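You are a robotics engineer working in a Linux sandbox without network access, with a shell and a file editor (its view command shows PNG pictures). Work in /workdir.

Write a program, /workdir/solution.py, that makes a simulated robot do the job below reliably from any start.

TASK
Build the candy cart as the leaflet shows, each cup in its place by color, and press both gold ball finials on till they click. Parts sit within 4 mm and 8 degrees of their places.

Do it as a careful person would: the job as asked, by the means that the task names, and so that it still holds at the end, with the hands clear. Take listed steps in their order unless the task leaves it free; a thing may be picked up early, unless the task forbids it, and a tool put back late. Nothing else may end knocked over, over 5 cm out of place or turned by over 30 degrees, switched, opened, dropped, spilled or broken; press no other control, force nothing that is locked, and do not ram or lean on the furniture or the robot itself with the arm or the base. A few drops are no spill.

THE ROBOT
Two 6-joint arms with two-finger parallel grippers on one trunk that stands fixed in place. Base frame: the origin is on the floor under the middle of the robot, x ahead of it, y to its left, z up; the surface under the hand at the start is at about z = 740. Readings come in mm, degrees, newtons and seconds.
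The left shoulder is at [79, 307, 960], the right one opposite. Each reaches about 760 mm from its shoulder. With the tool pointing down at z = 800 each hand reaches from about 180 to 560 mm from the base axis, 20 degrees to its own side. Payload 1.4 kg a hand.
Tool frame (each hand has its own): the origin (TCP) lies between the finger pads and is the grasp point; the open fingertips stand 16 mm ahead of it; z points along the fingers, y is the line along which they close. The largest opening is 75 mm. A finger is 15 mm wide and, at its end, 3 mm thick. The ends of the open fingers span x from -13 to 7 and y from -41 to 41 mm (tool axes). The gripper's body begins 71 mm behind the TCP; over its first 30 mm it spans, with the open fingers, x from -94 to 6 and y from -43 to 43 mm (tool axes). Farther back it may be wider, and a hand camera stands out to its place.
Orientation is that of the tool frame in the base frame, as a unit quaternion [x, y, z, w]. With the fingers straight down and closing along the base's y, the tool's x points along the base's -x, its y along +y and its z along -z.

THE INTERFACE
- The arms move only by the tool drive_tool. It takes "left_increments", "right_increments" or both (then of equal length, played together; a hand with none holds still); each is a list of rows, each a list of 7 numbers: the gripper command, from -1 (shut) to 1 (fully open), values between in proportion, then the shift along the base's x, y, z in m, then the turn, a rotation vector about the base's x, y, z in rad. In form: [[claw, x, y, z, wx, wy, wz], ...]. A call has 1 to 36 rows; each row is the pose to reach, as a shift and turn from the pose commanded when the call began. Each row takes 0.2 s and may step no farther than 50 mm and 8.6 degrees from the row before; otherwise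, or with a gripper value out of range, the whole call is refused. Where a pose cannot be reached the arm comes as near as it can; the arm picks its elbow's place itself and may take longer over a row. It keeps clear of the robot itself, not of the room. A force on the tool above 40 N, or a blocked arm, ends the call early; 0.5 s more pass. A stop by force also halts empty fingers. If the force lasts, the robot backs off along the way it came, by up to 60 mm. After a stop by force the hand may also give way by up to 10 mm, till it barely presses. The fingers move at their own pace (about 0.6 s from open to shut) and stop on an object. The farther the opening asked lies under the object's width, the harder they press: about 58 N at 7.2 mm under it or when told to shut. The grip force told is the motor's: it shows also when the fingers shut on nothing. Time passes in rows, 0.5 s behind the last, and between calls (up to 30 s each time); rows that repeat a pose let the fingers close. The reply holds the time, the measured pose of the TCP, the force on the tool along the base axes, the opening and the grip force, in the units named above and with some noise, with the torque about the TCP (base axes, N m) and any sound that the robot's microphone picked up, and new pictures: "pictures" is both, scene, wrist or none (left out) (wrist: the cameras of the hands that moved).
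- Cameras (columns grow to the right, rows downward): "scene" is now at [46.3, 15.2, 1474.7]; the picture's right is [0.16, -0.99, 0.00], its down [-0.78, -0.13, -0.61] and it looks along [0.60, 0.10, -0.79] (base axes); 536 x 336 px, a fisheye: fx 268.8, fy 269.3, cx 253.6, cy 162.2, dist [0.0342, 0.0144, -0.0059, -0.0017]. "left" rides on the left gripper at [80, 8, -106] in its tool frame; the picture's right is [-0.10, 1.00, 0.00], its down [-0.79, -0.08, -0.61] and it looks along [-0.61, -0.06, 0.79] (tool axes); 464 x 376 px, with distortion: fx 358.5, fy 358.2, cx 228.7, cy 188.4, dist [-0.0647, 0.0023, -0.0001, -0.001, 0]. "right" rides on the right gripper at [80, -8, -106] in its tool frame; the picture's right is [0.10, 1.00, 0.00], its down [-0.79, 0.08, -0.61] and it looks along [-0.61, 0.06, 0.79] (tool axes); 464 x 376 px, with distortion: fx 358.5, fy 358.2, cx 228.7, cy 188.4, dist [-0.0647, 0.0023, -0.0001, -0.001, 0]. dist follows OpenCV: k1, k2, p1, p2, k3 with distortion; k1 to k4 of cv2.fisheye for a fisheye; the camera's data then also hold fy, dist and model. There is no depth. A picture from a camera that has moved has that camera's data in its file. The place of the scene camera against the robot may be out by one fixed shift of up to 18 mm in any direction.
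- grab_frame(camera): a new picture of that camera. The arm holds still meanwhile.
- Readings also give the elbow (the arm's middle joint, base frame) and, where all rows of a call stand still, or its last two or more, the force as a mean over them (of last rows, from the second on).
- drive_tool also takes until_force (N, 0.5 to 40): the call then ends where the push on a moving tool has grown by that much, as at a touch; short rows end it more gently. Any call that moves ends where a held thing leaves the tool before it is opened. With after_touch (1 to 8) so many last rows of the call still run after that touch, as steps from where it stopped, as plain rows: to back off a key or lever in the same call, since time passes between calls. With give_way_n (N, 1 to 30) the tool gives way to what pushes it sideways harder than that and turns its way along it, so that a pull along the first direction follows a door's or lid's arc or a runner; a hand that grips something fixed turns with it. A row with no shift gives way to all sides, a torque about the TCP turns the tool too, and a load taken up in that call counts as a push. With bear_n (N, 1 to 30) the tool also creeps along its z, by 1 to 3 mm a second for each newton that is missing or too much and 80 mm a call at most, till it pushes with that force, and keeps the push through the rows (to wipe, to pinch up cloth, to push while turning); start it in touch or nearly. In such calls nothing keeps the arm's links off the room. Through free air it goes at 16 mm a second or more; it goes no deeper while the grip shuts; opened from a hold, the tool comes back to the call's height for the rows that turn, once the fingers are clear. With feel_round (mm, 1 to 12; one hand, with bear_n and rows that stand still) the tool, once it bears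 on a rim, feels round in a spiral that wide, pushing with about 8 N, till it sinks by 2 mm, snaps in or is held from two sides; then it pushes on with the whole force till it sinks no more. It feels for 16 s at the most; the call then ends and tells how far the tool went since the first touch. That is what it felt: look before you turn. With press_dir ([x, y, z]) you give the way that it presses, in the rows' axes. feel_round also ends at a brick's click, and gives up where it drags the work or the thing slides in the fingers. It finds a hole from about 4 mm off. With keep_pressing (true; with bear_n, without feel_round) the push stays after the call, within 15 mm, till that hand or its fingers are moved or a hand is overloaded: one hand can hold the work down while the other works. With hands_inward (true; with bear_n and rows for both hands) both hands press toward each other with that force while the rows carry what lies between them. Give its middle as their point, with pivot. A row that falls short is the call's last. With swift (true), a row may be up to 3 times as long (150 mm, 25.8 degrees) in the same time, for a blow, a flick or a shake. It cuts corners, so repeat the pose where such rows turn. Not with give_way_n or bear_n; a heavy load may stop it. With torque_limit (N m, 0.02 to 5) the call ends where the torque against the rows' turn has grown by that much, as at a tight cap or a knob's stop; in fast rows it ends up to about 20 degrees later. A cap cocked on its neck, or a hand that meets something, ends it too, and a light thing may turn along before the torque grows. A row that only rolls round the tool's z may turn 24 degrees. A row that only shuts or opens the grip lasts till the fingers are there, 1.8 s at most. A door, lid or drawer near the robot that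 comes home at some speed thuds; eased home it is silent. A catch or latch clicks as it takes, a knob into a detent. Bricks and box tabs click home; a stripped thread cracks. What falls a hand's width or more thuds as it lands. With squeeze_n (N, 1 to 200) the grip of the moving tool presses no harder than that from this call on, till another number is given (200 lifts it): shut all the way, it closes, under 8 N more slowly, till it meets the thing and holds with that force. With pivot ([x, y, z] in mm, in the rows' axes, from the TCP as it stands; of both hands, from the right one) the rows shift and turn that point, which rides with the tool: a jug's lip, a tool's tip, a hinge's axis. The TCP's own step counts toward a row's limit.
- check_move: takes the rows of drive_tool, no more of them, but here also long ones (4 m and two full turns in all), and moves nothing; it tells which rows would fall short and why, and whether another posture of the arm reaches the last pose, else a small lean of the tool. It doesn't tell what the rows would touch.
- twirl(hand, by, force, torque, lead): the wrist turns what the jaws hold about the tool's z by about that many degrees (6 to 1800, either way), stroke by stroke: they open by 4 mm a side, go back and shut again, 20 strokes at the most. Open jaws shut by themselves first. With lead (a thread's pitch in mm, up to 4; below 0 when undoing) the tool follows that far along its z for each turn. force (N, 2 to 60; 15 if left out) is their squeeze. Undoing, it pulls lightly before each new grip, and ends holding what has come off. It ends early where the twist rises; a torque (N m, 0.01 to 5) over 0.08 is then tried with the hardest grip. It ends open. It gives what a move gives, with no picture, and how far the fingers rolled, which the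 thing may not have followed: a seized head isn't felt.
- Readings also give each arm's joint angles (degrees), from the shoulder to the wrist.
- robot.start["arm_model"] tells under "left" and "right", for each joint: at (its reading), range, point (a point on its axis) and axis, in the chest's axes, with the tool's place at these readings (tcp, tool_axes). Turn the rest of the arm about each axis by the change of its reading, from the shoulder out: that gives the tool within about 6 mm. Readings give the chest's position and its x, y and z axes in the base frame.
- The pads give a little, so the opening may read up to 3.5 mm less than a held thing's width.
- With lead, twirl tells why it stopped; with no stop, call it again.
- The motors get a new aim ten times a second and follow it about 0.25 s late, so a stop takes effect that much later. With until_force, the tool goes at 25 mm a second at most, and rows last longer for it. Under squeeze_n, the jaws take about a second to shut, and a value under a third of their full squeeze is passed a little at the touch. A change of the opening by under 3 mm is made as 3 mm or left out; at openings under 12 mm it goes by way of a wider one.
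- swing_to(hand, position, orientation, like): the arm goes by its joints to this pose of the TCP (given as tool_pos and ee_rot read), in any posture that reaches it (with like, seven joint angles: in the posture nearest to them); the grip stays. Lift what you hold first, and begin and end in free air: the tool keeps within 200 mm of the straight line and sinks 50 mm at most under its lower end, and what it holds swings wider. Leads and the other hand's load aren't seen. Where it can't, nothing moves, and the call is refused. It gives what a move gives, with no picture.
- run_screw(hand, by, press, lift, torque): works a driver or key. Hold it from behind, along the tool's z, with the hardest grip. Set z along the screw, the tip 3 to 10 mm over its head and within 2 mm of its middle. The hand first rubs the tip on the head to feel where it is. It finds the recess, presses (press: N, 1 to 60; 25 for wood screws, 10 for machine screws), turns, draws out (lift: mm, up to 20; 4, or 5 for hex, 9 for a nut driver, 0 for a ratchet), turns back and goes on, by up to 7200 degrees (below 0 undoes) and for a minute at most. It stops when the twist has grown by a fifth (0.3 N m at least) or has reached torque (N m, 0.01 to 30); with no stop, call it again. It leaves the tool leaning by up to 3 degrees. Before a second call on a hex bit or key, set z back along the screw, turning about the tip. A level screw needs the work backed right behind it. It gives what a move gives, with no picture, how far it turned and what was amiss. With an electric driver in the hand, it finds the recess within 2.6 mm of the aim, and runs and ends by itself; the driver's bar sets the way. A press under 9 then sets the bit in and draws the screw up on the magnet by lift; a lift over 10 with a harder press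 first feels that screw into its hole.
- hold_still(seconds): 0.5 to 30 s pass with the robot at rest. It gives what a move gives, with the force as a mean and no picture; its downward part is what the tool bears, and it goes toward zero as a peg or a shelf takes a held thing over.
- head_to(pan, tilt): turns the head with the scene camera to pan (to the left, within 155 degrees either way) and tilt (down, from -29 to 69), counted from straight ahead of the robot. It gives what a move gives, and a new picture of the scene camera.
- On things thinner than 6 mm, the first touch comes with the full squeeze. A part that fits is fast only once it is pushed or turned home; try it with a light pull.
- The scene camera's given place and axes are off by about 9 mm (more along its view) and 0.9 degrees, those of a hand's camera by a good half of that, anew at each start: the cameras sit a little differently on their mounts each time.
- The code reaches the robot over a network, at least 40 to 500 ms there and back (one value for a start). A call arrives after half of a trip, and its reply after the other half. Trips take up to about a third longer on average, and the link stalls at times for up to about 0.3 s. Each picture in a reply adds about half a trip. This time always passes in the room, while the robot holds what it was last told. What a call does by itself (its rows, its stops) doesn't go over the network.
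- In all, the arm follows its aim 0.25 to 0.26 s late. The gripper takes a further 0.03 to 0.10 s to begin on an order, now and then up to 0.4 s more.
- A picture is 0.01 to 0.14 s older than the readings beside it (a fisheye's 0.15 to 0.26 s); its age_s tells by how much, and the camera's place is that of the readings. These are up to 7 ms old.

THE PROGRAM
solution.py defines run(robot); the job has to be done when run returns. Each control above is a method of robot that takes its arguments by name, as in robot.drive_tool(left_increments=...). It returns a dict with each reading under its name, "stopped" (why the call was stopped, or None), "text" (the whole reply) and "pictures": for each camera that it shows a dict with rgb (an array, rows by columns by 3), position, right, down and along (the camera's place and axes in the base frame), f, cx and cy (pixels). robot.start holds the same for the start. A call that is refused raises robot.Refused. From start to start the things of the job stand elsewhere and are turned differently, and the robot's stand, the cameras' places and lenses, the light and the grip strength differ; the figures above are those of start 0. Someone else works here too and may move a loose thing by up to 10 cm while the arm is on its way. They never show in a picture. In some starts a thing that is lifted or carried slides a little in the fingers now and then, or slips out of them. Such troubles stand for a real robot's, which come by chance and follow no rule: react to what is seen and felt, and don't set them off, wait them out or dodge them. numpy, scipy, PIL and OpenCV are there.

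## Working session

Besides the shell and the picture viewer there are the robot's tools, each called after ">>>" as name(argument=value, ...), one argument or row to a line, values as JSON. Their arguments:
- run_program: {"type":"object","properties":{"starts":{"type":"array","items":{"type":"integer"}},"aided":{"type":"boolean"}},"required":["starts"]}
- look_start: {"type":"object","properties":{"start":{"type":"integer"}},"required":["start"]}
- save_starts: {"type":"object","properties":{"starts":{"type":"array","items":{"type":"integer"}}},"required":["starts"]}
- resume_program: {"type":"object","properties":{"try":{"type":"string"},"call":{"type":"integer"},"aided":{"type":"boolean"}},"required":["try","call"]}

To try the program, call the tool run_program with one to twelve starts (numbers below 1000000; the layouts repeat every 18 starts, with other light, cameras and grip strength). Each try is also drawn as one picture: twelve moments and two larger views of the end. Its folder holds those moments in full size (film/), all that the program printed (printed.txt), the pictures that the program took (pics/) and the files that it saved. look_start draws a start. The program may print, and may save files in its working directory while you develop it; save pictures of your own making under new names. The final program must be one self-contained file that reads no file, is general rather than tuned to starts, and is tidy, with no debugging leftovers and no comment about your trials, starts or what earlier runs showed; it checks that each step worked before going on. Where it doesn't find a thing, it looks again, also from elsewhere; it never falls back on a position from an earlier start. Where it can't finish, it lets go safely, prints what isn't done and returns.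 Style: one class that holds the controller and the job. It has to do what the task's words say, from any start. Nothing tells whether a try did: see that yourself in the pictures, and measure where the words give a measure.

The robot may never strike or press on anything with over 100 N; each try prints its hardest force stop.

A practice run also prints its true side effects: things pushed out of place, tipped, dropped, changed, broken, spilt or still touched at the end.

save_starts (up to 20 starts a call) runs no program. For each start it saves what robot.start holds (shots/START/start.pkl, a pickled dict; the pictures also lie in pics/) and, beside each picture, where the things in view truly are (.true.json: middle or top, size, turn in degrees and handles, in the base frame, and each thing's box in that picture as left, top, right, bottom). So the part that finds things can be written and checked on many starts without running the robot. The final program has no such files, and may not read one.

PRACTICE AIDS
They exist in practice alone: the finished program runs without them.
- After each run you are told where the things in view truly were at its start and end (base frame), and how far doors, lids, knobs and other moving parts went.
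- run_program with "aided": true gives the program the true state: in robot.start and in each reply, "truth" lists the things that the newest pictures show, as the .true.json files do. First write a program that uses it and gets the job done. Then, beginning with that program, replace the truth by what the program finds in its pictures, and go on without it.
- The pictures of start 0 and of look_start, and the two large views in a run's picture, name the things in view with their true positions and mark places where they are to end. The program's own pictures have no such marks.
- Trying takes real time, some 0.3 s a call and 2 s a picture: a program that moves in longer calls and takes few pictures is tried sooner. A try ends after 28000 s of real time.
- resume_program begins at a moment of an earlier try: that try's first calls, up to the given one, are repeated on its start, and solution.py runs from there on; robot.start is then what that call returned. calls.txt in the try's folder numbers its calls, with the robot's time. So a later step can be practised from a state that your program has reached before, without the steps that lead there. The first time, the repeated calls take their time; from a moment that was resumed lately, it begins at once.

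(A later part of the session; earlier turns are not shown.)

```bash
cd /workdir/tmp; cat ../src/q1_belief.py ../src/q2_move.py
```

```text
# ---------------------------------------------------------------- the job

LINK_DOUBT = [spread(15, (0.3, 0.3, 0.7))] + [spread(0.3, (0.1, 0.1, offset)) for offset in (0.6, 0.8, 2, 2, 2.6)]
DROOP = (0, 0, -1.3, 1.5, 0, 0)
JOLT = spread(0.8, 0.15)
FLOOR = block(3000, 3000, TABLE - 100, TABLE - 1.5)
DETOUR, DEAD_END = 12.0, 60.0
LIFT, WIDE, LOOSE = 24.0, 14.0, 7.0
LARGE = ["leaflet", "rack", "deck", "canopy"]
SMALL = ["stand", "cradle", "teal", "orange", "purple", *NAMES["ball"], *NAMES["pin"]]
PARK = (-60, 230, 990, 0)
SURVEY = {"left": [(-5, 260, 935, -15, 0, 0), (10, 365, 965, 0, -8, 20), (42, 380, 960, 0, 10, -15),
                   (66, 290, 935, -12, 0, 10), (33, 230, 935, -18, -8, -10)],
          "right": [(-25, 225, 935, -18, 0, 10), (-15, 370, 965, 0, -8, 20), (18, 400, 950, 2, 0, -20),
                    (48, 380, 960, 0, 10, 10), (62, 260, 935, -15, 0, 10), (22, 200, 935, -20, 0, -20)]}
OFFERS = ((15, 260, 880, -20, -70, -130), (75, 480, 1040, 100, 70, 130))
RAKES = np.array([turn(Z, yaw) @ turn(Y, -tilt) @ DOWN @ shift(z=-15) for yaw, tilts in ((0, (15, 30, 45)), (180, (-15, 0, 15, 30))) for tilt in tilts])
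AWAY = shift(z=5000)
LAG = np.array([0.26, 0.68, 0.55, 0.33, 0.42, 0.35])
SCATTER = np.array([0.07, 0.07, 0.1, 0.1, 0.05, 0.1])
SWINGS = (0, 1.8, 1.8, 1.8, 2.5, 0, 1.8, 3, 1.8, 2.5, 1.8, 3.5)


class CartBuilder:
    """Builds the cart.

    Links, cameras and things are nodes of one tree, whose frames a Kalman filter keeps up to date
    from the pictures. So each look both finds things and calibrates the arm that took it.
    """

    def __init__(self, robot):
        self.robot, self.nodes, self.cov = robot, {}, np.zeros((0, 0))
        self.seats, self.ways, self.doubted, self.lost = {}, {}, set(), {}
        self.clicked, self.heard, self.sited, self.troubles = set(), "", False, 0
        self.mishaps, self.random = {hand: [] for hand in HANDS}, np.random.default_rng(0)
        self.arms = {hand: make_arm(robot.start, hand) for hand in HANDS}
        for hand, arm in self.arms.items():
            for k, doubt in enumerate(LINK_DOUBT):
                self.add((hand, k), (hand, k - 1) if k else None, arm.mounts[k] @ turn(Z, DROOP[k]), doubt)
            self.add(hand, (hand, 5), arm.mounts[6], JOLT)
            arm.camera = inv(read_tool(robot.start, hand)) @ make_view(robot.start["pictures"][hand]).frame
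            self.add((hand, "camera"), hand, arm.camera, spread((3, 3, 6.5), 0.5))
            arm.posture, arm.aim, arm.opening, arm.lag, arm.sag = arm.start, arm.start, 75.0, LAG, np.zeros(6)
            truest = shift(arm.foot[0] + 380, arm.foot[1], 915) @ DOWN
            self.track(hand, truest)
            self.correct(hand, None, shift(2, 0, -1) @ truest, spread(1.5, 90))
        self.add("beam", None, SAME, spread(0, 0), KINDS["beam"])
        self.note(robot.start)

    # ------------------------------------------------------------ where things are

    def add(self, name, parent, frame, doubt, kind=None):
        """Enters a node, or starts it afresh."""
        slot = self.nodes[name].slot if name in self.nodes else slice(len(self.cov), len(self.cov) + 6)
        self.cov = np.pad(self.cov, (0, max(slot.stop - len(self.cov), 0)))
        self.cov[slot], self.cov[:, slot] = 0, 0
        self.cov[slot, slot] = doubt
        self.nodes[name] = SimpleNamespace(parent=parent, frame=frame, spin=SAME, slot=slot, kind=kind)

    def things(self):
        return [name for name, node in self.nodes.items() if node.kind]

    def lineage(self, name):
        """The nodes from the room down to this one, each with its frame in the base."""
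        if name is None:
            return []
        node = self.nodes[name]
        line = self.lineage(node.parent)
        return line + [(node, (line[-1][1] @ line[-1][0].spin if line else SAME) @ node.frame)]

    def where(self, name, reference=None):
        frame = SAME if name is None else self.lineage(name)[-1][1]
        return frame if reference is None else inv(self.where(reference)) @ frame

    def sensitivity(self, name, reference):
        """How steps of all nodes move one node against another."""
        rows, back = np.zeros((6, len(self.cov))), inv(self.where(name))
        for sign, end in ((1, name), (-1, reference)):
            for node, frame in self.lineage(end):
                rows[:, node.slot] += sign * adjoint(back @ frame)
        return rows

    def doubt(self, name, reference):
        rows = self.sensitivity(name, reference)
        return rows @ self.cov @ rows.T

    def loosen(self, name, doubt):
        self.cov[self.nodes[name].slot, self.nodes[name].slot] += doubt

    def correct(self, name, reference, frame, noise, left=0.0):
        """Takes in a node's measured frame against another; `left` is the doubt that the measurement left over."""
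        before = self.doubt(name, reference) + noise
        gain = self.cov @ self.sensitivity(name, reference).T @ inv(before)
        steps = gain @ step_between(self.where(name, reference), frame)
        self.cov -= gain @ (before - left) @ gain.T
        self.cov = (self.cov + self.cov.T) / 2
        for node in self.nodes.values():
            node.frame = moved(node.frame, steps[node.slot])

    def hand_to(self, name, parent):
        """From now on the thing goes with this parent."""
        node, change = self.nodes[name], np.eye(len(self.cov))
        change[node.slot] = self.sensitivity(name, parent)
        node.frame, node.parent = self.where(name, parent), parent
        self.cov = change @ self.cov @ change.T

    def relax(self, name, frame, doubt, kept):
        """Takes a node to wander about a frame within a doubt; only the given share of its offset is kept."""
        node = self.nodes[name]
        node.frame = moved(frame, kept * step_between(frame, node.frame))
        self.cov[node.slot] *= kept
        self.cov[:, node.slot] *= kept
        self.loosen(name, (1 - kept ** 2) * doubt)

    def track(self, hand, tool):
        """Takes in a reading of the tool's frame. What the calibration misses changes as the arm moves."""
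        arm = self.arms[hand]
        posture = solve(arm, arm.mounts, tool)[0][0]
        self.relax(hand, arm.mounts[6], JOLT, np.exp(-norm(posture - arm.posture) / 60))
        arm.posture = posture
        for k, angle in enumerate(posture):
            self.nodes[hand, k].spin = turn(Z, angle)

    def note(self, reply):
        for hand, arm in self.arms.items():
            self.track(hand, read_tool(reply, hand))
            arm.width = reply[hand + "_width"]
        return reply

    def mounts(self, hand):
        return [self.nodes[hand, k].frame for k in range(6)] + [self.nodes[hand].frame]

    def postures(self, hand, tools):
        return solve(self.arms[hand], self.mounts(hand), tools)

    # ------------------------------------------------------------ moving an arm

    def divide(self, hand, postures, mm, degrees):
        """The postures after the first, with more between them so that no step is longer than given."""
        tools, fine = chain(self.arms[hand].mounts, postures)[:, 6], []
        for k, (a, b) in enumerate(zip(postures, postures[1:])):
            far, turned = gap(tools[k], tools[k + 1])
            count = int(np.ceil(max(far / mm, turned / degrees, np.abs(b - a).max() / degrees, 0.1)))
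            fine += list(np.linspace(a, b, count + 1)[1:])
        return fine

    def send(self, hand, aims, **options):
        """Commands joint angles row by row. Returns the last reply, and whether the arm was held up."""
        arm = self.arms[hand]
        aims = self.divide(hand, [arm.aim] + self.divide(hand, [arm.aim] + list(aims), 46, 8), 49, 8.5)
        for first in range(0, len(aims), 36):
            start, *tools = chain(arm.mounts, [arm.aim] + aims[first:first + 36])[:, 6]
            rows = [[arm.opening / 37.5 - 1, *(tool - start)[:3, 3] / 1000, *turn_vector(tool @ inv(start))] for tool in tools]
            reply = self.note(self.robot.drive_tool(**{hand + "_increments": rows}, pictures="none", **options))
            self.heard += reply.get("heard", "")
            reply["halted"] = reply["stopped"] or any("out of reach" in key for key in reply)
            arm.aim = arm.posture if reply["halted"] else aims[first:first + 36][-1]
            if reply["halted"]:
                break
        return reply

    def follow(self, hand, postures, pace=40.0, learn=0.3, strain=0):
        """Runs through postures. Each joint that moves is commanded ahead by as much as its friction makes it lag;
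        the others are left to their friction. How far they end from their aims is learnt at the given rate."""
        arm = self.arms[hand]
        last, side, run, aims = arm.posture, np.zeros(6), np.zeros(6), []
        for posture in self.divide(hand, [arm.posture] + list(postures), pace, min(7, pace / 4)):
            step = np.where(np.abs(posture - last) > 0.05, posture - last, 0)
            side, run = np.where(step != 0, np.sign(step), side), np.where(step * run < 0, step, run + step)
            if not aims:
                aims.append(last + arm.sag + 0.6 * side * arm.lag)
            last = last + step
            aims.append(last + arm.sag + side * arm.lag)
        reply = self.send(hand, aims + np.linspace(0, 3, len(aims)).clip(0, 1)[:, None] * strain)
        if not reply["halted"]:
            short = learn * np.clip(last - arm.posture, -2, 2)
            arm.sag = arm.sag + short * np.where(side != 0, 1, 0.5)
            arm.lag = arm.lag + 0.25 * short * side * (np.abs(run) > 1)
        return reply

    def glide(self, hand, tools, pace, learn=0.3, strain=0):
        """Takes the tool through frames in straight lines."""
        frames, last = [], self.where(hand)
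        for tool in np.reshape(tools, (-1, 4, 4)):
            step = step_between(last, tool)
            frames += [moved(last, part * step) for part in np.linspace(0, 1, int(norm(step[:3]) / 12) + 2)[1:]]
            last = tool
        postures, room = self.postures(hand, frames)
        self.expect(room.min() > -3, f"the {hand} arm can't reach")
        return self.follow(hand, np.clip(postures, *(self.arms[hand].limits + [0.3, -0.3]).T), pace, learn, strain)

    def slopes(self, hand, point):
        """How a point on the tool shifts and turns with each joint, per radian."""
        frames = chain(self.mounts(hand), self.arms[hand].posture)[0]
        axes = frames[:6, :3, 2]
        return np.c_[np.cross(axes, carry(frames[6], point) - frames[:6, :3, 3]), axes].T

    def few_joints(self, hand, tool, point, along, span):
        """How far a point on the tool is from where that tool frame would have it, and the surest step to there: each
        joint that moves adds its scatter. A miss along the given direction counts less; a turn about it `span` mm a radian."""
        arm, axial, now = self.arms[hand], np.outer(along, along), self.where(hand)
        weights = block_diag(np.eye(3) - 0.7 * axial, 20 * np.eye(3) + (span - 20) * axial)
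        miss = weights @ np.r_[carry(tool, point) - carry(now, point), turn_vector(tool @ inv(now))]
        room, plans = np.minimum(arm.posture - arm.limits[:, 0], arm.limits[:, 1] - arm.posture), []
        for used in list(itertools.product((0, 1), repeat=6))[1:]:
            slopes = np.radians(weights @ self.slopes(hand, point)) * used
            step = np.clip(np.linalg.solve(slopes.T @ slopes + 0.01 * np.eye(6), slopes.T @ miss), -room - 0.3, room + 0.3)
            plans.append((norm(slopes @ step - miss) ** 2 + norm(slopes * SCATTER) ** 2, step))
        return norm(miss), min(plans, key=lambda plan: plan[0])[1]

    def nudge(self, hand, tool, point, along, play, span=20):
        """Corrects the arm till a point on the tool is within `play` of where that tool frame would have it."""
        for tries in range(7):
            miss, step = self.few_joints(hand, tool, point, along, span)
            if miss < play + 0.06 * tries:
                break
            self.follow(hand, [self.arms[hand].posture + 0.9 * step], learn=0.35)

    def strain(self, hand, point, force):
        """By how much the joints have to be commanded ahead for a point on the tool to push with a force."""
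        return np.degrees(force @ self.slopes(hand, point)[:3] / STIFFNESS)

    def set_fingers(self, hand, opening, squeeze=200):
        arm = self.arms[hand]
        arm.opening = float(np.clip(opening, 0, 75))
        return self.send(hand, [arm.aim] * (4 if opening else 8), squeeze_n=squeeze)
```

```bash
cd /workdir/tmp; cat ../src/q3_look.py
```

```text
    # ------------------------------------------------------------ looking

    def snap(self, camera):
        view = make_view(self.robot.grab_frame(camera=camera)["pictures"][camera])
        view.camera = (camera, "camera")
        if camera in HANDS:
            self.track(camera, view.frame @ inv(self.arms[camera].camera))
            view.valid[int(project(view, carry(self.where(camera, view.camera), SLIDER))[1]):] = False
        elif view.camera not in self.nodes or gap(view.frame, self.where(view.camera))[1] > 5:
            self.add(view.camera, None, view.frame, spread(9, 0.8))
        view.postures = {hand: arm.posture for hand, arm in self.arms.items()}
        return view

    def recall(self, views):
        """Goes through earlier pictures, with the arms as they stood for each."""
        now = {hand: arm.posture for hand, arm in self.arms.items()}
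        for view in [*views, None]:
            for hand, posture in (view.postures if view else now).items():
                self.track(hand, chain(self.arms[hand].mounts, posture)[0, 6])
            if view:
                yield view

    def family(self, name):
        """A thing and all things that go with it."""
        return [name] + [member for other in self.things() if self.nodes[other].parent == name for member in self.family(other)]

    def bodies(self, names, reference):
        bodies = []
        for name in names:
            frame = self.where(name, reference)
            if name in HANDS:
                bodies += [(FINGERS[side], frame @ shift(y=side * self.arms[name].width / 2)) for side in FINGERS]
            else:
                bodies.append((self.nodes[name].kind.mesh, frame))
        return bodies

    def shape(self, name):
        return GRIPPER if name in HANDS else self.nodes[name].kind

    def in_view(self, view, name):
        shape = self.shape(name)
        centre = carry(self.where(name, view.camera), shape.middle)
        return (np.abs(centre[:2]) < centre[2] * view.size / (2 * view.f) + 1.3 * shape.radius).all()

    def scenery(self, view, skip=()):
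        """A drawing of what the picture should show, without the skipped things. The arms only hide what is behind them."""
        names = [name for name in (*self.things(), *HANDS) if name not in skip and self.in_view(view, name)]
        drawn = render(view, self.bodies(names, view.camera))
        drawn.names = [name for name in names for _ in range(2 if name in HANDS else 1)]
        for hand in HANDS:
            for point, radius in self.balls(hand):
                point = carry(inv(self.where(view.camera)), point)
                if radius and point[2] > radius + 15:
                    disc = np.zeros(view.valid.shape, np.uint8)
                    cv2.circle(disc, project(view, point).astype(int).tolist(), int(view.f * radius / point[2]), 1, -1)
                    np.maximum(drawn.near, disc / np.float32(point[2] - radius / 2), out=drawn.near)
        return drawn

    def match(self, view, name, slack=0.0):
        """Fits a thing to a picture. `slack` is doubt to be added for the try."""
        shape, guess = self.shape(name), self.where(name, view.camera)
        centre = carry(guess, shape.middle)
        ray, pixel = guess[:3, :3].T @ unit(centre), norm(centre) / view.f
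        size = min(shape.radius, 120) / pixel
        noise = spread(np.hypot(shape.rough, 0.25 * pixel), np.degrees((0.3 + shape.rough / pixel / 2) / size))
        breadth = min(1.5 * norm(np.cross(shape.hull - shape.middle, ray)) / np.sqrt(len(shape.hull)), 120) / pixel
        same_sight = 3 if self.nodes[name].parent == view.camera[0] else 1
        noise[:3, :3] += np.outer(ray, ray) * (same_sight * np.hypot(0.5, shape.rough / pixel / 2) * norm(centre) / breadth) ** 2
        cov = self.doubt(name, view.camera) + noise + slack
        search = min(2.5 * np.sqrt(np.trace(cov[:3, :3]) - ray @ cov[:3, :3] @ ray) / pixel, 60)
        twists = [cov[:, 3:] @ axis / np.sqrt(axis @ cov[3:, 3:] @ axis) for axis in (ray, guess[0, :3])]
        names = self.family(name) if search > 8 and name not in HANDS else [name]
        parts, behind = self.bodies(names, name), self.scenery(view, names)
        starts = [guess] + [moved(guess, k * twist) for twist in twists if norm(twist[3:]) * size > 4 for k in (-1.2, 1.2)]
        result = max((fit(view, parts, guess, cov, behind, search * (search > 2.5), start) for start in starts), key=merit)
        if search > 8 and result.count:
            result = fit(view, parts, guess, cov, behind, 3, result.frame)
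        result.noise, result.needed = noise, max(shape.needs, np.interp(search, (8, 30), (0.3, 0.42)))
        return result

    def observe(self, view, name, slack=None):
        """Takes in where a picture shows a thing. True: it was found; False: it is missing; None: the picture can't tell.
        With `slack` it is also sought so much farther off, if it is missing or in a hand."""
        result = self.match(view, name)
        if result.count < 20:
            return None
        missing, held = merit(result) < result.needed, self.nodes[name].parent in HANDS
        if slack is not None and (missing or held):
            wide = self.match(view, name, slack)
            off = step_between(self.where(name, view.camera), wide.frame)
            slid = (merit(wide) - merit(result) - 0.04) * wide.count > 8 and off @ inv(self.doubt(name, view.camera) + wide.noise) @ off > 20
            if wide.count >= 20 and merit(wide) > wide.needed and (slid or not held):
                self.loosen(name, slack)
                result, missing = wide, False
        if not missing:
            self.correct(name, view.camera, result.frame, result.noise, result.cov)
        return not missing

    def shown(self, view):
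        """The things that the picture should show, the largest first."""
        drawn = self.scenery(view)
        owners = np.searchsorted(drawn.firsts, drawn.face[drawn.face > 0], "right") - 1
        areas = np.bincount(owners, minlength=len(drawn.names))
        return [drawn.names[k] for k in np.argsort(-areas) if areas[k] > 60 and drawn.names[k] not in (*HANDS, "beam")]

    def take_in(self, view, skip=()):
        """Takes in all that a picture shows, and notes what it lacks."""
        for name in self.shown(view):
            if name not in skip:
                self.tally(name, self.observe(view, name))
        return view

    def tally(self, name, seen):
        if seen is not None:
            (self.doubted.discard if seen else self.doubted.add)(name)
        return seen

    def rate(self, name, views):
        """The share of a thing's edges that pictures show where it is thought to be, and its fit to each picture."""
        fits = [(self.match(view, name), view) for view in self.recall(views) if self.in_view(view, name)]
        return sum(merit(result) * result.count for result, _ in fits) / (sum(result.count for result, _ in fits) + 3), fits

    def find(self, name, views, area=WORKPLACE, needed=0.38, fallen=False):
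        """Searches pictures for a thing that lies on the table, or that has fallen and may lie anyhow.
        If no new place fits better than the old, that one is kept."""
        node, cov, names = self.nodes[name], self.cov.copy(), self.family(name)
        shape = node.kind
        sights = [make_sight(view, self.where(view.camera), self.scenery(view, names)) for view in self.recall(views)]
        places = [(score, frame, False) for score, frame in tumble(sights, shape, area, self.table, self.random)] if fallen else []
        for rest in shape.rests:
            upright = [turned for turned in rest @ shape.turns @ inv(rest) if turned[2, 2] > 0.999]
            bodies = [(mesh, rest @ frame) for mesh, frame in self.bodies(names, name)]
            period = 360 / len(upright) if len(upright) < 3 else 1
            places += [(score, frame @ rest, True) for score, frame in sweep(sights, bodies, shape.radius, period, area)]
        before, tried = self.rate(name, views)[0], []
        for score, frame, level in places:
            if score > max(0.15 if level else 0.04, 0.55 * max(other[0] for other in places if other[2] == level)):
                self.lay(name, frame, level=level)
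                edges, fits = self.rate(name, views)
                usual = level and (fallen or frame[2, :3] @ shape.rests[0][2, :3] > 0.99)
                tried.append((edges - (0 if usual else 0.06 if fallen else 0.15), fits, score, frame, level))
        edges, fits, _, frame, level = max(tried, key=lambda place: place[0] + place[2] / 2 * (not fallen), default=[0] * 5)
        if edges < max(needed, before + 0.05):
            self.nodes[name], self.cov = node, cov
            return before > 0.35
        self.lay(name, frame, 30, 20, level)
        self.seats.pop(name, None)
        fits.sort(key=lambda pair: -pair[0].count * (merit(pair[0]) - 0.3))
        for view in self.recall(view for _, view in fits):
            if view is fits[0][1]:
                self.correct(name, view.camera, fits[0][0].frame, fits[0][0].noise, fits[0][0].cov)
            else:
                self.observe(view, name)
        return True

    def flat_doubt(self, frame, mm, degrees):
        """The doubt of a thing at a frame that may have slid and turned on a level top."""
        level = adjoint(pose(rotation=frame[:3, :3].T))
        return level @ spread((mm, mm, 0.1), (0.05, 0.05, degrees)) @ level.T

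    def lay(self, name, frame, mm=4, degrees=4, level=True):
        """Takes a thing to lie loose at about this frame: level on the table, or anyhow."""
        shape = KINDS[name.split()[0]]
        self.add(name, None, frame, self.flat_doubt(frame, mm, degrees) if level else wobble(shape, 0.7 * mm, 1.5 * degrees), shape)

    def look(self, camera, *names):
        """Takes a picture in, the named things first. Returns what it tells of each of these."""
        self.latest = self.snap(camera)
        seen = [self.tally(name, self.observe(self.latest, name, self.leeway(name))) for name in names]
        self.take_in(self.latest, [*names, *self.lost])
        return seen

    def leeway(self, name):
        """How far a thing may have slid unnoticed: in the fingers, on the table, or in its seat."""
        parent = self.nodes[name].parent
        if parent in HANDS:
            change = adjoint(self.where(parent, name))
            return change @ spread((4, 0.3, 4), (2, 8, 2)) @ change.T
        return spread(3, 4) if parent else self.flat_doubt(self.where(name), 8, 4)

    def recheck(self):
        """Searches for the loose things that the last pictures lacked. Tells whether one of them was found elsewhere."""
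        names = [name for name in self.layout() if name in self.doubted and self.nodes[name].kind.grips and not self.nodes[name].parent]
        views, before = [self.latest, self.snap("scene")] if names else [], self.layout()
        for name in names:
            edges, fits = self.rate(name, views)
            if edges < self.nodes[name].kind.needs + 0.05 and sum(result.count for result, _ in fits) > 40:
                self.find(name, views, around(self.where(name)), 0.48)
        self.doubted.clear()
        return any(gap(frame, self.where(name))[0] > 10 for name, frame in before.items() if name in names)

    def stance(self, hand, swing, reach, height, tilt, lean=0, roll=0):
        """A tool frame, given from the arm's foot and mirrored for the right arm."""
        side = 1 if hand == "left" else -1
        return (shift(*self.arms[hand].foot[:2]) @ turn(Z, -side * swing) @ shift(reach, 0, height)
                @ turn(X, side * lean) @ turn(Y, -tilt) @ DOWN @ turn(Z, side * roll))

    def park(self, hand):
        self.go(hand, self.stance(hand, *PARK))

    def scan(self):
        """Pictures of the whole table from both hands. Each search that fails shifts the viewpoints."""
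        views = []
        for hand in HANDS:
            self.set_fingers(hand, 75)
            for stance in SURVEY[hand]:
                with contextlib.suppress(RuntimeError):
                    self.go(hand, self.stance(hand, *stance + self.random.normal(0, (5, 15, 0, 4, 3, 10)) * min(self.troubles, 1)))
                    views.append(self.snap(hand))
                    self.observe(views[-1], hand)
            self.park(hand)
        return views

    def survey(self):
        """Looks over the table with all three cameras, and finds the kit."""
        for hand in HANDS:
            self.park(hand)
        self.note(self.robot.head_to(pan=0, tilt=55))
        views = [self.snap("scene")] + self.scan()
        for name in LARGE + SMALL:
            self.lay(name, AWAY)
        for name, (holder, frame) in PACKED.items():
            self.add(name, holder, frame, spread(0.7, (1, 13 if "wheel" in name else 0.5, 0.5)), KINDS[name.split()[0]])
        for name in LARGE:
            self.find(name, views[:1])
        for view in self.recall(views[1:]):
            self.take_in(view)
        self.lost = {name: None for name in LARGE[1:] + SMALL if not self.find(name, views)}
        self.table = table_outline(make_sight(views[0], self.where(views[0].camera), self.scenery(views[0])))
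        self.doubted.clear()

    def circle(self, point):
        """Pictures of a point from up to three sides."""
        views, taken = [], []
        for hand in sorted(HANDS, key=lambda hand: abs(self.arms[hand].foot[1] - point[1])):
            self.set_fingers(hand, 75)
            for _, azimuth, tool in self.viewpoints(hand, point, (260, 310), (50, 65)):
                if len(views) < 3 and all(abs(wrap(azimuth - other)) > 50 for other in taken):
                    taken.append(azimuth)
                    with contextlib.suppress(RuntimeError):
                        self.go(hand, tool)
                        views.append(self.take_in(self.snap(hand), self.lost))
            self.park(hand)
        return views

    def search(self, name):
        """Looks for a thing that isn't where it was thought to be: near there first, then all over the table."""
        last, needed = self.lost[name], 0.52 if self.nodes[name].parent else 0.38
        for hand in HANDS:
            self.park(hand)
        if "deck" not in self.lost and self.look("scene", "deck") == [False]:
            self.recheck()
        views = [self.take_in(self.snap("scene"), self.lost)]
        if last is not None:
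            views += self.circle(np.r_[last[:2, 3], TABLE + 30])
        if last is None or not (self.find_held(name, views) or self.find(name, views, around(last), needed, True)):
            views += [self.take_in(view, self.lost) for view in self.recall(self.scan())]
            self.expect(self.find(name, views, WORKPLACE, needed, True) or self.nodes[name].parent, f"the {name} is nowhere to be seen")
        for place in LEAFLET.get(name.split()[0], ()):
            if np.less(np.abs(self.offset(name, place)), (place.depth, 5, 10)).all():
                self.hand_to(name, place.base)
        del self.lost[name]

    def find_held(self, name, views):
        """Looks for a part in the empty holders and seats that take its kind."""
        part, node, cov = name.split()[0], self.nodes[name], self.cov.copy()
        places = [(place.base, place.frame) for place in LEAFLET.get(part, ())]
        for base, frame in places + [PACKED[other] for other in NAMES.get(part, ()) if other in PACKED]:
            if all(gap(frame, self.where(other, base))[0] > 15 for other in NAMES[part] if other != name):
                self.add(name, base, frame, spread(2, (3, 13 if part == "wheel" else 3, 3)), node.kind)
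                if self.rate(name, views)[0] > 0.48 and any([self.observe(view, name) for view in self.recall(views)]):
                    return True
        self.nodes[name], self.cov = node, cov
        return False
```

```bash
cd /workdir/tmp; cat ../src/q4_plan.py
```

```text
    # ------------------------------------------------------------ planning

    def outline(self, hand, postures, opening=None):
        """Balls that enclose an arm at these postures, and its gripper at an opening: their places and their radii."""
        frames = chain(self.mounts(hand), postures)
        parts = [(carry_all(frames[:, link], place[None]), [radius]) for link, place, radius in self.arms[hand].balls]
        if opening is not None:
            places, radii = gripper_balls(round(opening))
            parts.append((carry_all(frames[:, 6], places), radii))
        return np.concatenate([points for points, _ in parts], 1), np.concatenate([radii for _, radii in parts])

    def balls(self, hand):
        points, radii = self.outline(hand, self.arms[hand].posture, self.arms[hand].width)
        return list(zip(points[0], radii))

    def layout(self):
        """The frames of all things that no hand holds."""
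        held = [member for hand in HANDS for member in self.family(hand)]
        return {name: self.where(name) for name in self.things() if name not in held}

    def blocks(self, layout, skip=None):
        return [FLOOR] + [(frame @ place, size) for name, frame in layout.items() if name != skip
                          for place, size in self.nodes[name].kind.blocks]

    def options(self, hand, name, frame, out, layout, play):
        """The cost of each grip at each turn of a thing at a frame, where it is to be taken or left.
        It is higher where the hand would stand much as it stood at a mishap."""
        shape, blocks = self.nodes[name].kind, self.blocks(layout, name)
        stations = grip_stations(shape, frame, out)
        postures, room = self.postures(hand, stations)
        costs = penalty(room.reshape(stations.shape[:3]).min(2)) + [[grip.cost / 2] for grip in shape.grips]
        if name in NAMES["ball"] and frame[2, 3] > TABLE + 100:
            costs += softness(self.mounts(hand), postures[::5]).reshape(costs.shape)
        lifted, higher = clearance(carry(frame, shape.hull) + [[out], [out + 35 * Z]], 0, blocks[1:])
        costs += penalty(min(lifted, higher) - 2 if self.troubles < 2 else lifted + 3) / 4
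        costs += crowding(shape, frame, stations, blocks, play, np.isfinite(costs))
        for tool in self.mishaps[hand]:
            apart = inv(tool) @ stations[:, :, 0]
            costs += 3 * np.exp(5 * np.einsum("...ii", apart) - 20) * (norm(apart[..., :3, 3], axis=2) < 60)
        good = np.isfinite(costs)
        postures = postures.reshape(*costs.shape, 5, 6)[good][:, ::2].reshape(-1, 6)
        sights = np.linspace(carry(frame, [shape.middle]), (stations[good][:, 2] @ self.arms[hand].camera)[:, :3, 3], 20, axis=1)
        costs[good] += 2 * penalty(clearance(sights, 0, KINDS["beam"].blocks)) + 2 * (clearance(sights[:, 2:], 0, blocks) < 2)
        costs[good] += penalty(clearance(*self.outline(hand, postures), blocks).reshape(-1, 3).min(1))
        return costs

    def wide(self):
        """How much wider than a thing the fingers open to take it: less after troubles, since it may lie in a tight place."""
        return max(WIDE - 3 * self.troubles, 6)

    def lift(self, name, layout):
        """The way in which a thing comes free: out of its seat, or upward; aslant if it lies loose under the edge of something."""
        node, lifts = self.nodes[name], np.vstack([LIFT * Z, at_height(ring(10, count=8), LIFT)])
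        for place in LEAFLET.get(name.split()[0], ()):
            if node.parent == place.base and self.offset(name, place)[1] < 5:
                return self.where(place.base)[:3, :3] @ place.out
        room = clearance(carry(layout[name], node.kind.hull) + lifts[:, None], 0, self.blocks(layout, name)[1:])
        return lifts[0 if node.parent or room[0] > 3 else room.argmax()]

    def takes(self, name, layout):
        """The costs for each hand to take a thing, and the packed part that the other hand has to lift for that, if any."""
        near = [other for other in PACKED if other in layout and other not in (name, *self.seats) and gap(layout[other], layout[name])[0] < 100]
        for blocker in [None] + near:
            rest = {other: frame for other, frame in layout.items() if other != blocker}
            costs = {hand: self.options(hand, name, layout[name], self.lift(name, rest), rest, self.wide()) for hand in HANDS}
            for hand in HANDS if blocker else ():
                costs[hand] += self.options(OTHER[hand], blocker, layout[blocker], LIFT * Z, layout, self.wide()).min()
            if any(np.isfinite(cost).any() for cost in costs.values()):
                break
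        return costs, blocker

    def make_way(self, hand, name, costs, number, blocker=None):
        """A way to hold a thing: by the grip of that number, at the turn that costs least."""
        shape = self.nodes[name].kind
        grip, taken = shape.grips[number], shape.turns[costs[number].argmin()]
        return SimpleNamespace(cost=costs[number].min(), hand=hand, name=name, number=number, grip=grip, taken=taken,
                               hold=taken @ grip.frame, turned=SAME, swivels=shape.swivels, cameras=[hand], blocker=blocker)

    def best_way(self, name, goal, out, layout, hands=HANDS):
        """The best way to bring a thing to a goal in one grip."""
        (costs, blocker), ways = self.takes(name, layout), []
        for hand in hands:
            leave = self.options(hand, name, goal, out, layout, LOOSE) if np.isfinite(costs[hand]).any() else costs[hand]
            both = costs[hand] + leave.min(1, keepdims=True)
            ways.append(self.make_way(hand, name, both, both.min(1).argmin(), blocker))
            ways[-1].turned = self.nodes[name].kind.turns[leave[ways[-1].number].argmin()] @ inv(ways[-1].taken)
        return min(ways, key=lambda way: way.cost)

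    def leaves(self, hand, name, place):
        """The cost of each grip at each turn for leaving a thing at a place."""
        base = self.where(place.base)
        return self.options(hand, name, base @ place.frame, base[:3, :3] @ place.out, self.layout(), LOOSE)

    def suits(self, way, place):
        """Tells whether a thing that is held this way can be left at a place, and turns the way for that."""
        costs = self.leaves(way.hand, way.name, place)[way.number]
        way.turned = self.nodes[way.name].kind.turns[costs.argmin()] @ inv(way.taken)
        return np.isfinite(costs.min())

    def meeting(self, way, hold, onward):
        """The best way for the other hand to take a thing over, with the tool frame at which the giver has to offer it.
        `hold` is the giver's frame on the thing, and `onward` the cost of going on with each grip."""
        giver, taker, shape = way.hand, OTHER[way.hand], self.nodes[way.name].kind
        back, stations = shift(z=-way.grip.depth - HOVER), grip_stations(shape, SAME, 0 * Z)
        gripper = [(tool @ pose(place), [0, 0, 0, 0, max(radius, 2.5)]) for tool in (hold, hold @ back)
                   for place, radius in zip(*gripper_balls(round(min(way.grip.width + LOOSE, 75))))]
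        costs = 2 * crowding(shape, SAME, stations, gripper, self.wide()) + onward[:, None]
        pairs = np.unravel_index(np.argsort(costs + self.random.random(costs.shape), axis=None)[:50], costs.shape)
        offers = np.array([self.stance(giver, *stance) for stance in self.random.uniform(*OFFERS, (1200, 6))])
        postures, room = self.postures(giver, np.stack([offers, offers @ back], 1))
        scene, good = self.blocks(self.layout(), way.name), room.reshape(-1, 2).min(1) > 8
        offers, postures = offers[good], postures[::2][good]
        good = np.minimum(clearance(*self.outline(giver, postures, 75), scene), clearance(carry_all(offers @ inv(hold), shape.hull), 0, scene)) > 25
        offers, postures = offers[good][:300], postures[good][:300]
        reaches, room = self.postures(taker, (offers @ inv(hold))[:, None, None] @ stations[pairs][:, :3:2])
        totals = costs[pairs] + 3 * penalty(room.reshape(len(offers), -1, 2).min(2) - 4) + offers[:, 2, 3:] / 100 - 9
        totals += 4 * (inland(self.table, offers[:, None, None, :3, 3]) < 30)
        for k, j in zip(*np.unravel_index(np.argsort(totals, axis=None)[:60], totals.shape)):
            points, radii = self.outline(giver, postures[k])
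            arm = [(pose(point), [0, 0, 0, 0, radius]) for point, radius in zip(points[0], radii)]
            if clearance(*self.outline(taker, reaches.reshape(*totals.shape, 2, 6)[k, j], 75), scene + arm).min() > 25:
                chosen = np.full(costs.shape, np.inf)
                chosen[pairs[0][j], pairs[1][j]] = totals[k, j]
                return self.make_way(taker, way.name, chosen, pairs[0][j]), offers[k]
        return SimpleNamespace(cost=np.inf), None

    def way_to(self, name, place, layout):
        base = layout.get(place.base, SAME)
        return self.best_way(name, base @ place.frame, base[:3, :3] @ place.out, layout)

    def effort(self, name, place, layout):
        """The cost of fitting a part, if need be by setting it down on the way."""
        cost, goal = self.way_to(name, place, layout).cost, layout[place.base] @ place.frame
        if np.isfinite(cost) or name in PACKED:
            return min(cost, DEAD_END)
        take = min(costs.min() for costs in self.takes(name, layout)[0].values())
        leave = min(self.options(hand, name, goal, place.out, layout, LOOSE).min() for hand in HANDS)
        return min(take + DETOUR + leave, DEAD_END)

    def pairing(self, names, seats, layout):
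        """Shares like parts among their seats: the cost, and the pairs (name, seat) in their best order."""
        plans = []
        for order in itertools.permutations(names):
            cost, then = 0, dict(layout)
            for name, place in zip(order, seats):
                cost += self.effort(name, place, then)
                then[name] = then[place.base] @ place.frame
            plans.append((cost, list(zip(order, seats))))
        return min(plans, key=lambda plan: plan[0])

    def site_costs(self, sites, part, seats, cart, layout):
        """What a step of the leaflet would cost in reach, with the deck at each of the sites."""
        shape, names = KINDS[part], NAMES.get(part, [part])
        table = np.full((len(sites), len(names), len(seats)), DEAD_END)
        takes = [self.takes(name, layout)[0] for name in names]
        cap = np.inf if part == "deck" or names[0] in PACKED else DETOUR
        takes = {hand: np.minimum([take[hand].min(1) for take in takes], cap) for hand in HANDS}
        for k, place in enumerate(seats):
            frame = cart.get(place.base, shift(z=TABLE + 66)) @ place.frame
            stations = grip_stations(shape, frame, place.out)
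            snug = crowding(shape, frame, stations, self.blocks(cart), LOOSE)
            for hand, take in takes.items():
                grips, turns = np.nonzero(np.isfinite(snug) & np.isfinite(take).any(0)[:, None])
                if len(grips):
                    postures, room = self.postures(hand, sites[:, None, None] @ stations[grips, turns][:, 2::2])
                    costs = penalty(room.reshape(len(sites), -1, 2).min(2)) + snug[grips, turns]
                    if part == "ball":
                        costs += softness(self.mounts(hand), postures[::2]).reshape(costs.shape)
                    table[:, :, k] = np.minimum(table[:, :, k], (costs[:, None] + take[:, grips]).min(2))
            cart[names[k]] = frame
        return np.minimum(np.einsum("kii->k", table), np.einsum("kii->k", table[:, ::-1]))

    def site_room(self, sites, layout):
        """What it would cost in room to stand the deck at each of the sites, by the time that each part is taken."""
        rims = [carry(place.frame @ pose(part * place.out), KINDS["wheel"].hull) for place in LEAFLET["wheel"] for part in (0, 0.5, 1)]
        bare, wheeled = KINDS["deck"].hull, np.vstack(rims[::3] + [KINDS["deck"].hull])
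        swept, wheeled = [carry_all(sites @ shift(z=TABLE + 66), points[np.unique(np.round(points / 12), axis=0, return_index=True)[1]])
                          for points in (np.vstack(rims + [bare]), wheeled)]
        costs = 3 * penalty(clearance(swept, 0, self.blocks(layout, "deck")[1:]) - 5)
        costs += 3 * penalty(inland(self.table, carry_all(sites, np.array([(x, y, 0) for x in (-90, 90) for y in (-45, 45)]))) - 20)
        columns = [(shift(*layout[name][:2, 3], TABLE) @ turn(Z, heading(layout[name])) @ shift(z=100), [a, b, 100, radius, 0])
                   for part, (a, b, radius) in ROOM.items() for name in NAMES[part] if name in layout]
        return costs + np.interp(clearance(wheeled, 0, columns), (0, 10, 30), (DEAD_END, 4, 0))

    def choose_site(self):
        """The place for the deck from which the arms reach all seats best. None: where it stands."""
        layout, high = self.layout(), shift(z=TABLE + 66)
        here = shift(*layout["deck"][:2, 3]) @ turn(Z, heading(layout["deck"]))
        sites = np.array([here] + [shift(x, y) @ turn(Z, yaw) for x in range(270, 560, 20) for y in range(-140, 200, 20) for yaw in range(0, 360, 15)])
        costs, cart = self.site_room(sites, layout), {}
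        for part, seats in {"deck": [seat(SAME, LIFT)], **LEAFLET}.items():
            alive = np.flatnonzero(costs < costs.min() + 0.8 * DEAD_END)
            costs[np.setdiff1d(np.arange(len(sites)), alive)] = np.inf
            costs[alive] += self.site_costs(sites[alive], part, seats, cart, layout) * ((alive > 0) | (part != "deck"))
        tried = []
        while len(tried) < 16 and np.isfinite(costs.min()) and sum(cost < costs.min() + 8 for cost, _ in tried) < 2:
            site = sites[costs.argmin()]
            costs[(norm(sites[:, :3, 3] - site[:3, 3], axis=1) < 25) & (sites[:, :2, 0] @ site[:2, 0] > 0.9)] = np.inf
            site = None if np.allclose(site, here) else site @ high
            tried.append((self.rehearse(site, layout), site))
        return min(tried, key=lambda pair: pair[0], default=(0, None))[1]

    def rehearse(self, site, layout):
        """The cost of the whole job, with the deck first moved to a site."""
        cost, layout = 0, dict(layout)
        if site is not None:
            cost, layout["deck"] = self.best_way("deck", site, LIFT * Z, layout).cost, site
        for part, seats in LEAFLET.items() if np.isfinite(cost) else ():
            more, pairs = self.pairing(NAMES[part], seats, layout)
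            layout.update({name: layout[place.base] @ place.frame for name, place in pairs})
            cost += more
        return cost

    def load(self, hand):
        """The thing in a hand, or None."""
        return next((name for name in self.things() if self.nodes[name].parent == hand), None)

    def arm_blocks(self, hand, puff):
        """An arm as blocks, taken to be thicker by `puff`."""
        return [(pose(point), [0, 0, 0, 0, radius + puff]) for k, (point, radius) in enumerate(self.balls(hand)) if radius or k % 7 == 0]

    def obstacles(self, hand, puff=10):
        """All that an arm has to keep away from."""
        things = {name: self.where(name) for name in self.things() if name not in self.family(hand)}
        return self.blocks(things) + self.arm_blocks(OTHER[hand], puff)

    def viewpoints(self, hand, point, distances, elevations):
        """Tool frames from which the hand's camera has a free sight of a point, as (cost, azimuth, frame)."""
        sights = np.array(list(itertools.product(range(0, 360, 15), elevations, distances, (0, -40, 40))))
        cameras = np.array([pose(point) @ turn(Z, azimuth) @ turn(Y, down) @ shift(-far) @ turn(X, roll) for azimuth, down, far, roll in sights])
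        tools = cameras @ turn(Y, -66) @ DOWN @ pose(-self.arms[hand].camera[:3, 3])
        postures, room = self.postures(hand, tools)
        costs, arm = penalty(room - 2) + np.abs(sights[:, 2:]) @ (0.005, 0.02), self.arm_blocks(OTHER[hand], 0)
        good = np.isfinite(costs)
        lines = np.linspace([point], cameras[good, :3, 3], 60, axis=1)
        costs[good] += 4 * penalty(self.margins(hand, postures[good], self.obstacles(hand, 25)) - 15)
        costs[good] += 8 * penalty(clearance(lines[:, 15::4], 0, arm)) + 5 * (clearance(lines[:, 2:], 0, self.blocks(self.layout())) < 0)
        return [(costs[k], sights[k, 0], tools[k]) for k in np.argsort(costs) if np.isfinite(costs[k])]

    def margins(self, hand, postures, blocks):
        """How far an arm and its load keep from blocks, and its gripper from its upper arm, at these postures; a cup may not tip, either."""
        arm, name = self.arms[hand], self.load(hand)
        points, radii = self.outline(hand, postures, max(arm.opening, arm.width))
        body = np.flatnonzero(radii)[len(arm.balls):]
        own = norm(points[:, body, None] - points[:, None, :6], axis=3) - radii[body, None] - radii[:6]
        free = np.minimum(clearance(points, radii, blocks), own.min((1, 2)) - 8)
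        if name:
            shape, frames = self.nodes[name].kind, chain(self.mounts(hand), postures)[:, 6] @ self.where(name, hand)
            free = np.minimum(free, clearance(carry_all(frames, shape.hull), 0, blocks))
            free[(frames[:, 2, 2] < np.cos(np.radians(shape.tips))) & self.ways[hand].upright] = -FAR
        return free

    def route(self, hand, goal, margin):
        """Postures that lead to a goal and keep a margin from everything, or None."""
        arm, blocks = self.arms[hand], self.obstacles(hand)
        line, vias = chain(self.mounts(hand), np.linspace(arm.posture, goal, 5))[:, 6], []
        for tool, up, back, tip in itertools.product(line, (0, 25, 60, 110, 170), (0, 60, 140), (0, 18, 40)):
            outward = unit([*(tool[:2, 3] - arm.foot[:2]), 0])
            vias.append(pose(tool[:3, 3] + up * Z - back * outward) @ turn(np.cross(outward, Z), tip) @ pose(rotation=tool[:3, :3]))
        vias += [shift(x, y, 10) @ tool for tool in line[::4] for x, y in ring(40, count=6)]
        vias, room = self.postures(hand, vias + list(line[::4] @ shift(z=-30)))
        vias, at_ends = vias[room > 2], self.margins(hand, np.array([arm.posture, goal]), blocks)

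        def clear(postures):
            away = norm(chain(self.mounts(hand), postures)[:, 6, None, :3, 3] - line[::4, :3, 3], axis=2)
            return self.margins(hand, postures, blocks) > np.minimum((np.minimum(at_ends, 12) - 2 + away / 5).min(1), margin)

        stops = np.vstack([arm.posture, goal, vias[clear(vias)] if len(vias) else vias])
        lengths = norm((stops[:, None] - stops) * [1, 1, 1, 0.6, 0.5, 0.3], axis=2) + 5
        checked = set()
        while len(checked) < 400:
            before, path = dijkstra(lengths, indices=0, return_predecessors=True)[1], [1]
            if before[1] < 0:
                break
            while path[0]:
                path.insert(0, before[path[0]])
            for a, b in zip(path, path[1:]):
                if (a, b) not in checked and not clear(np.array(self.divide(hand, stops[[a, b]], 12, 3))).all():
                    lengths[a, b] = lengths[b, a] = np.inf
                checked.add((a, b))
            if np.isfinite(lengths[path[:-1], path[1:]]).all():
                return stops[path[1:]]
        return None

    def go(self, hand, tool):
        """Takes the tool to a frame, round whatever is in the way."""
        (goal,), (room,) = self.postures(hand, tool)
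        for margin in (25, 12, 6) if room > 0 else ():
            path = self.route(hand, goal, margin)
            if path is not None:
                self.expect(not self.follow(hand, np.repeat(path, 2, axis=0))["halted"], f"the {hand} arm was held up")
                return
        self.expect(False, f"the {hand} arm has no free way")
```

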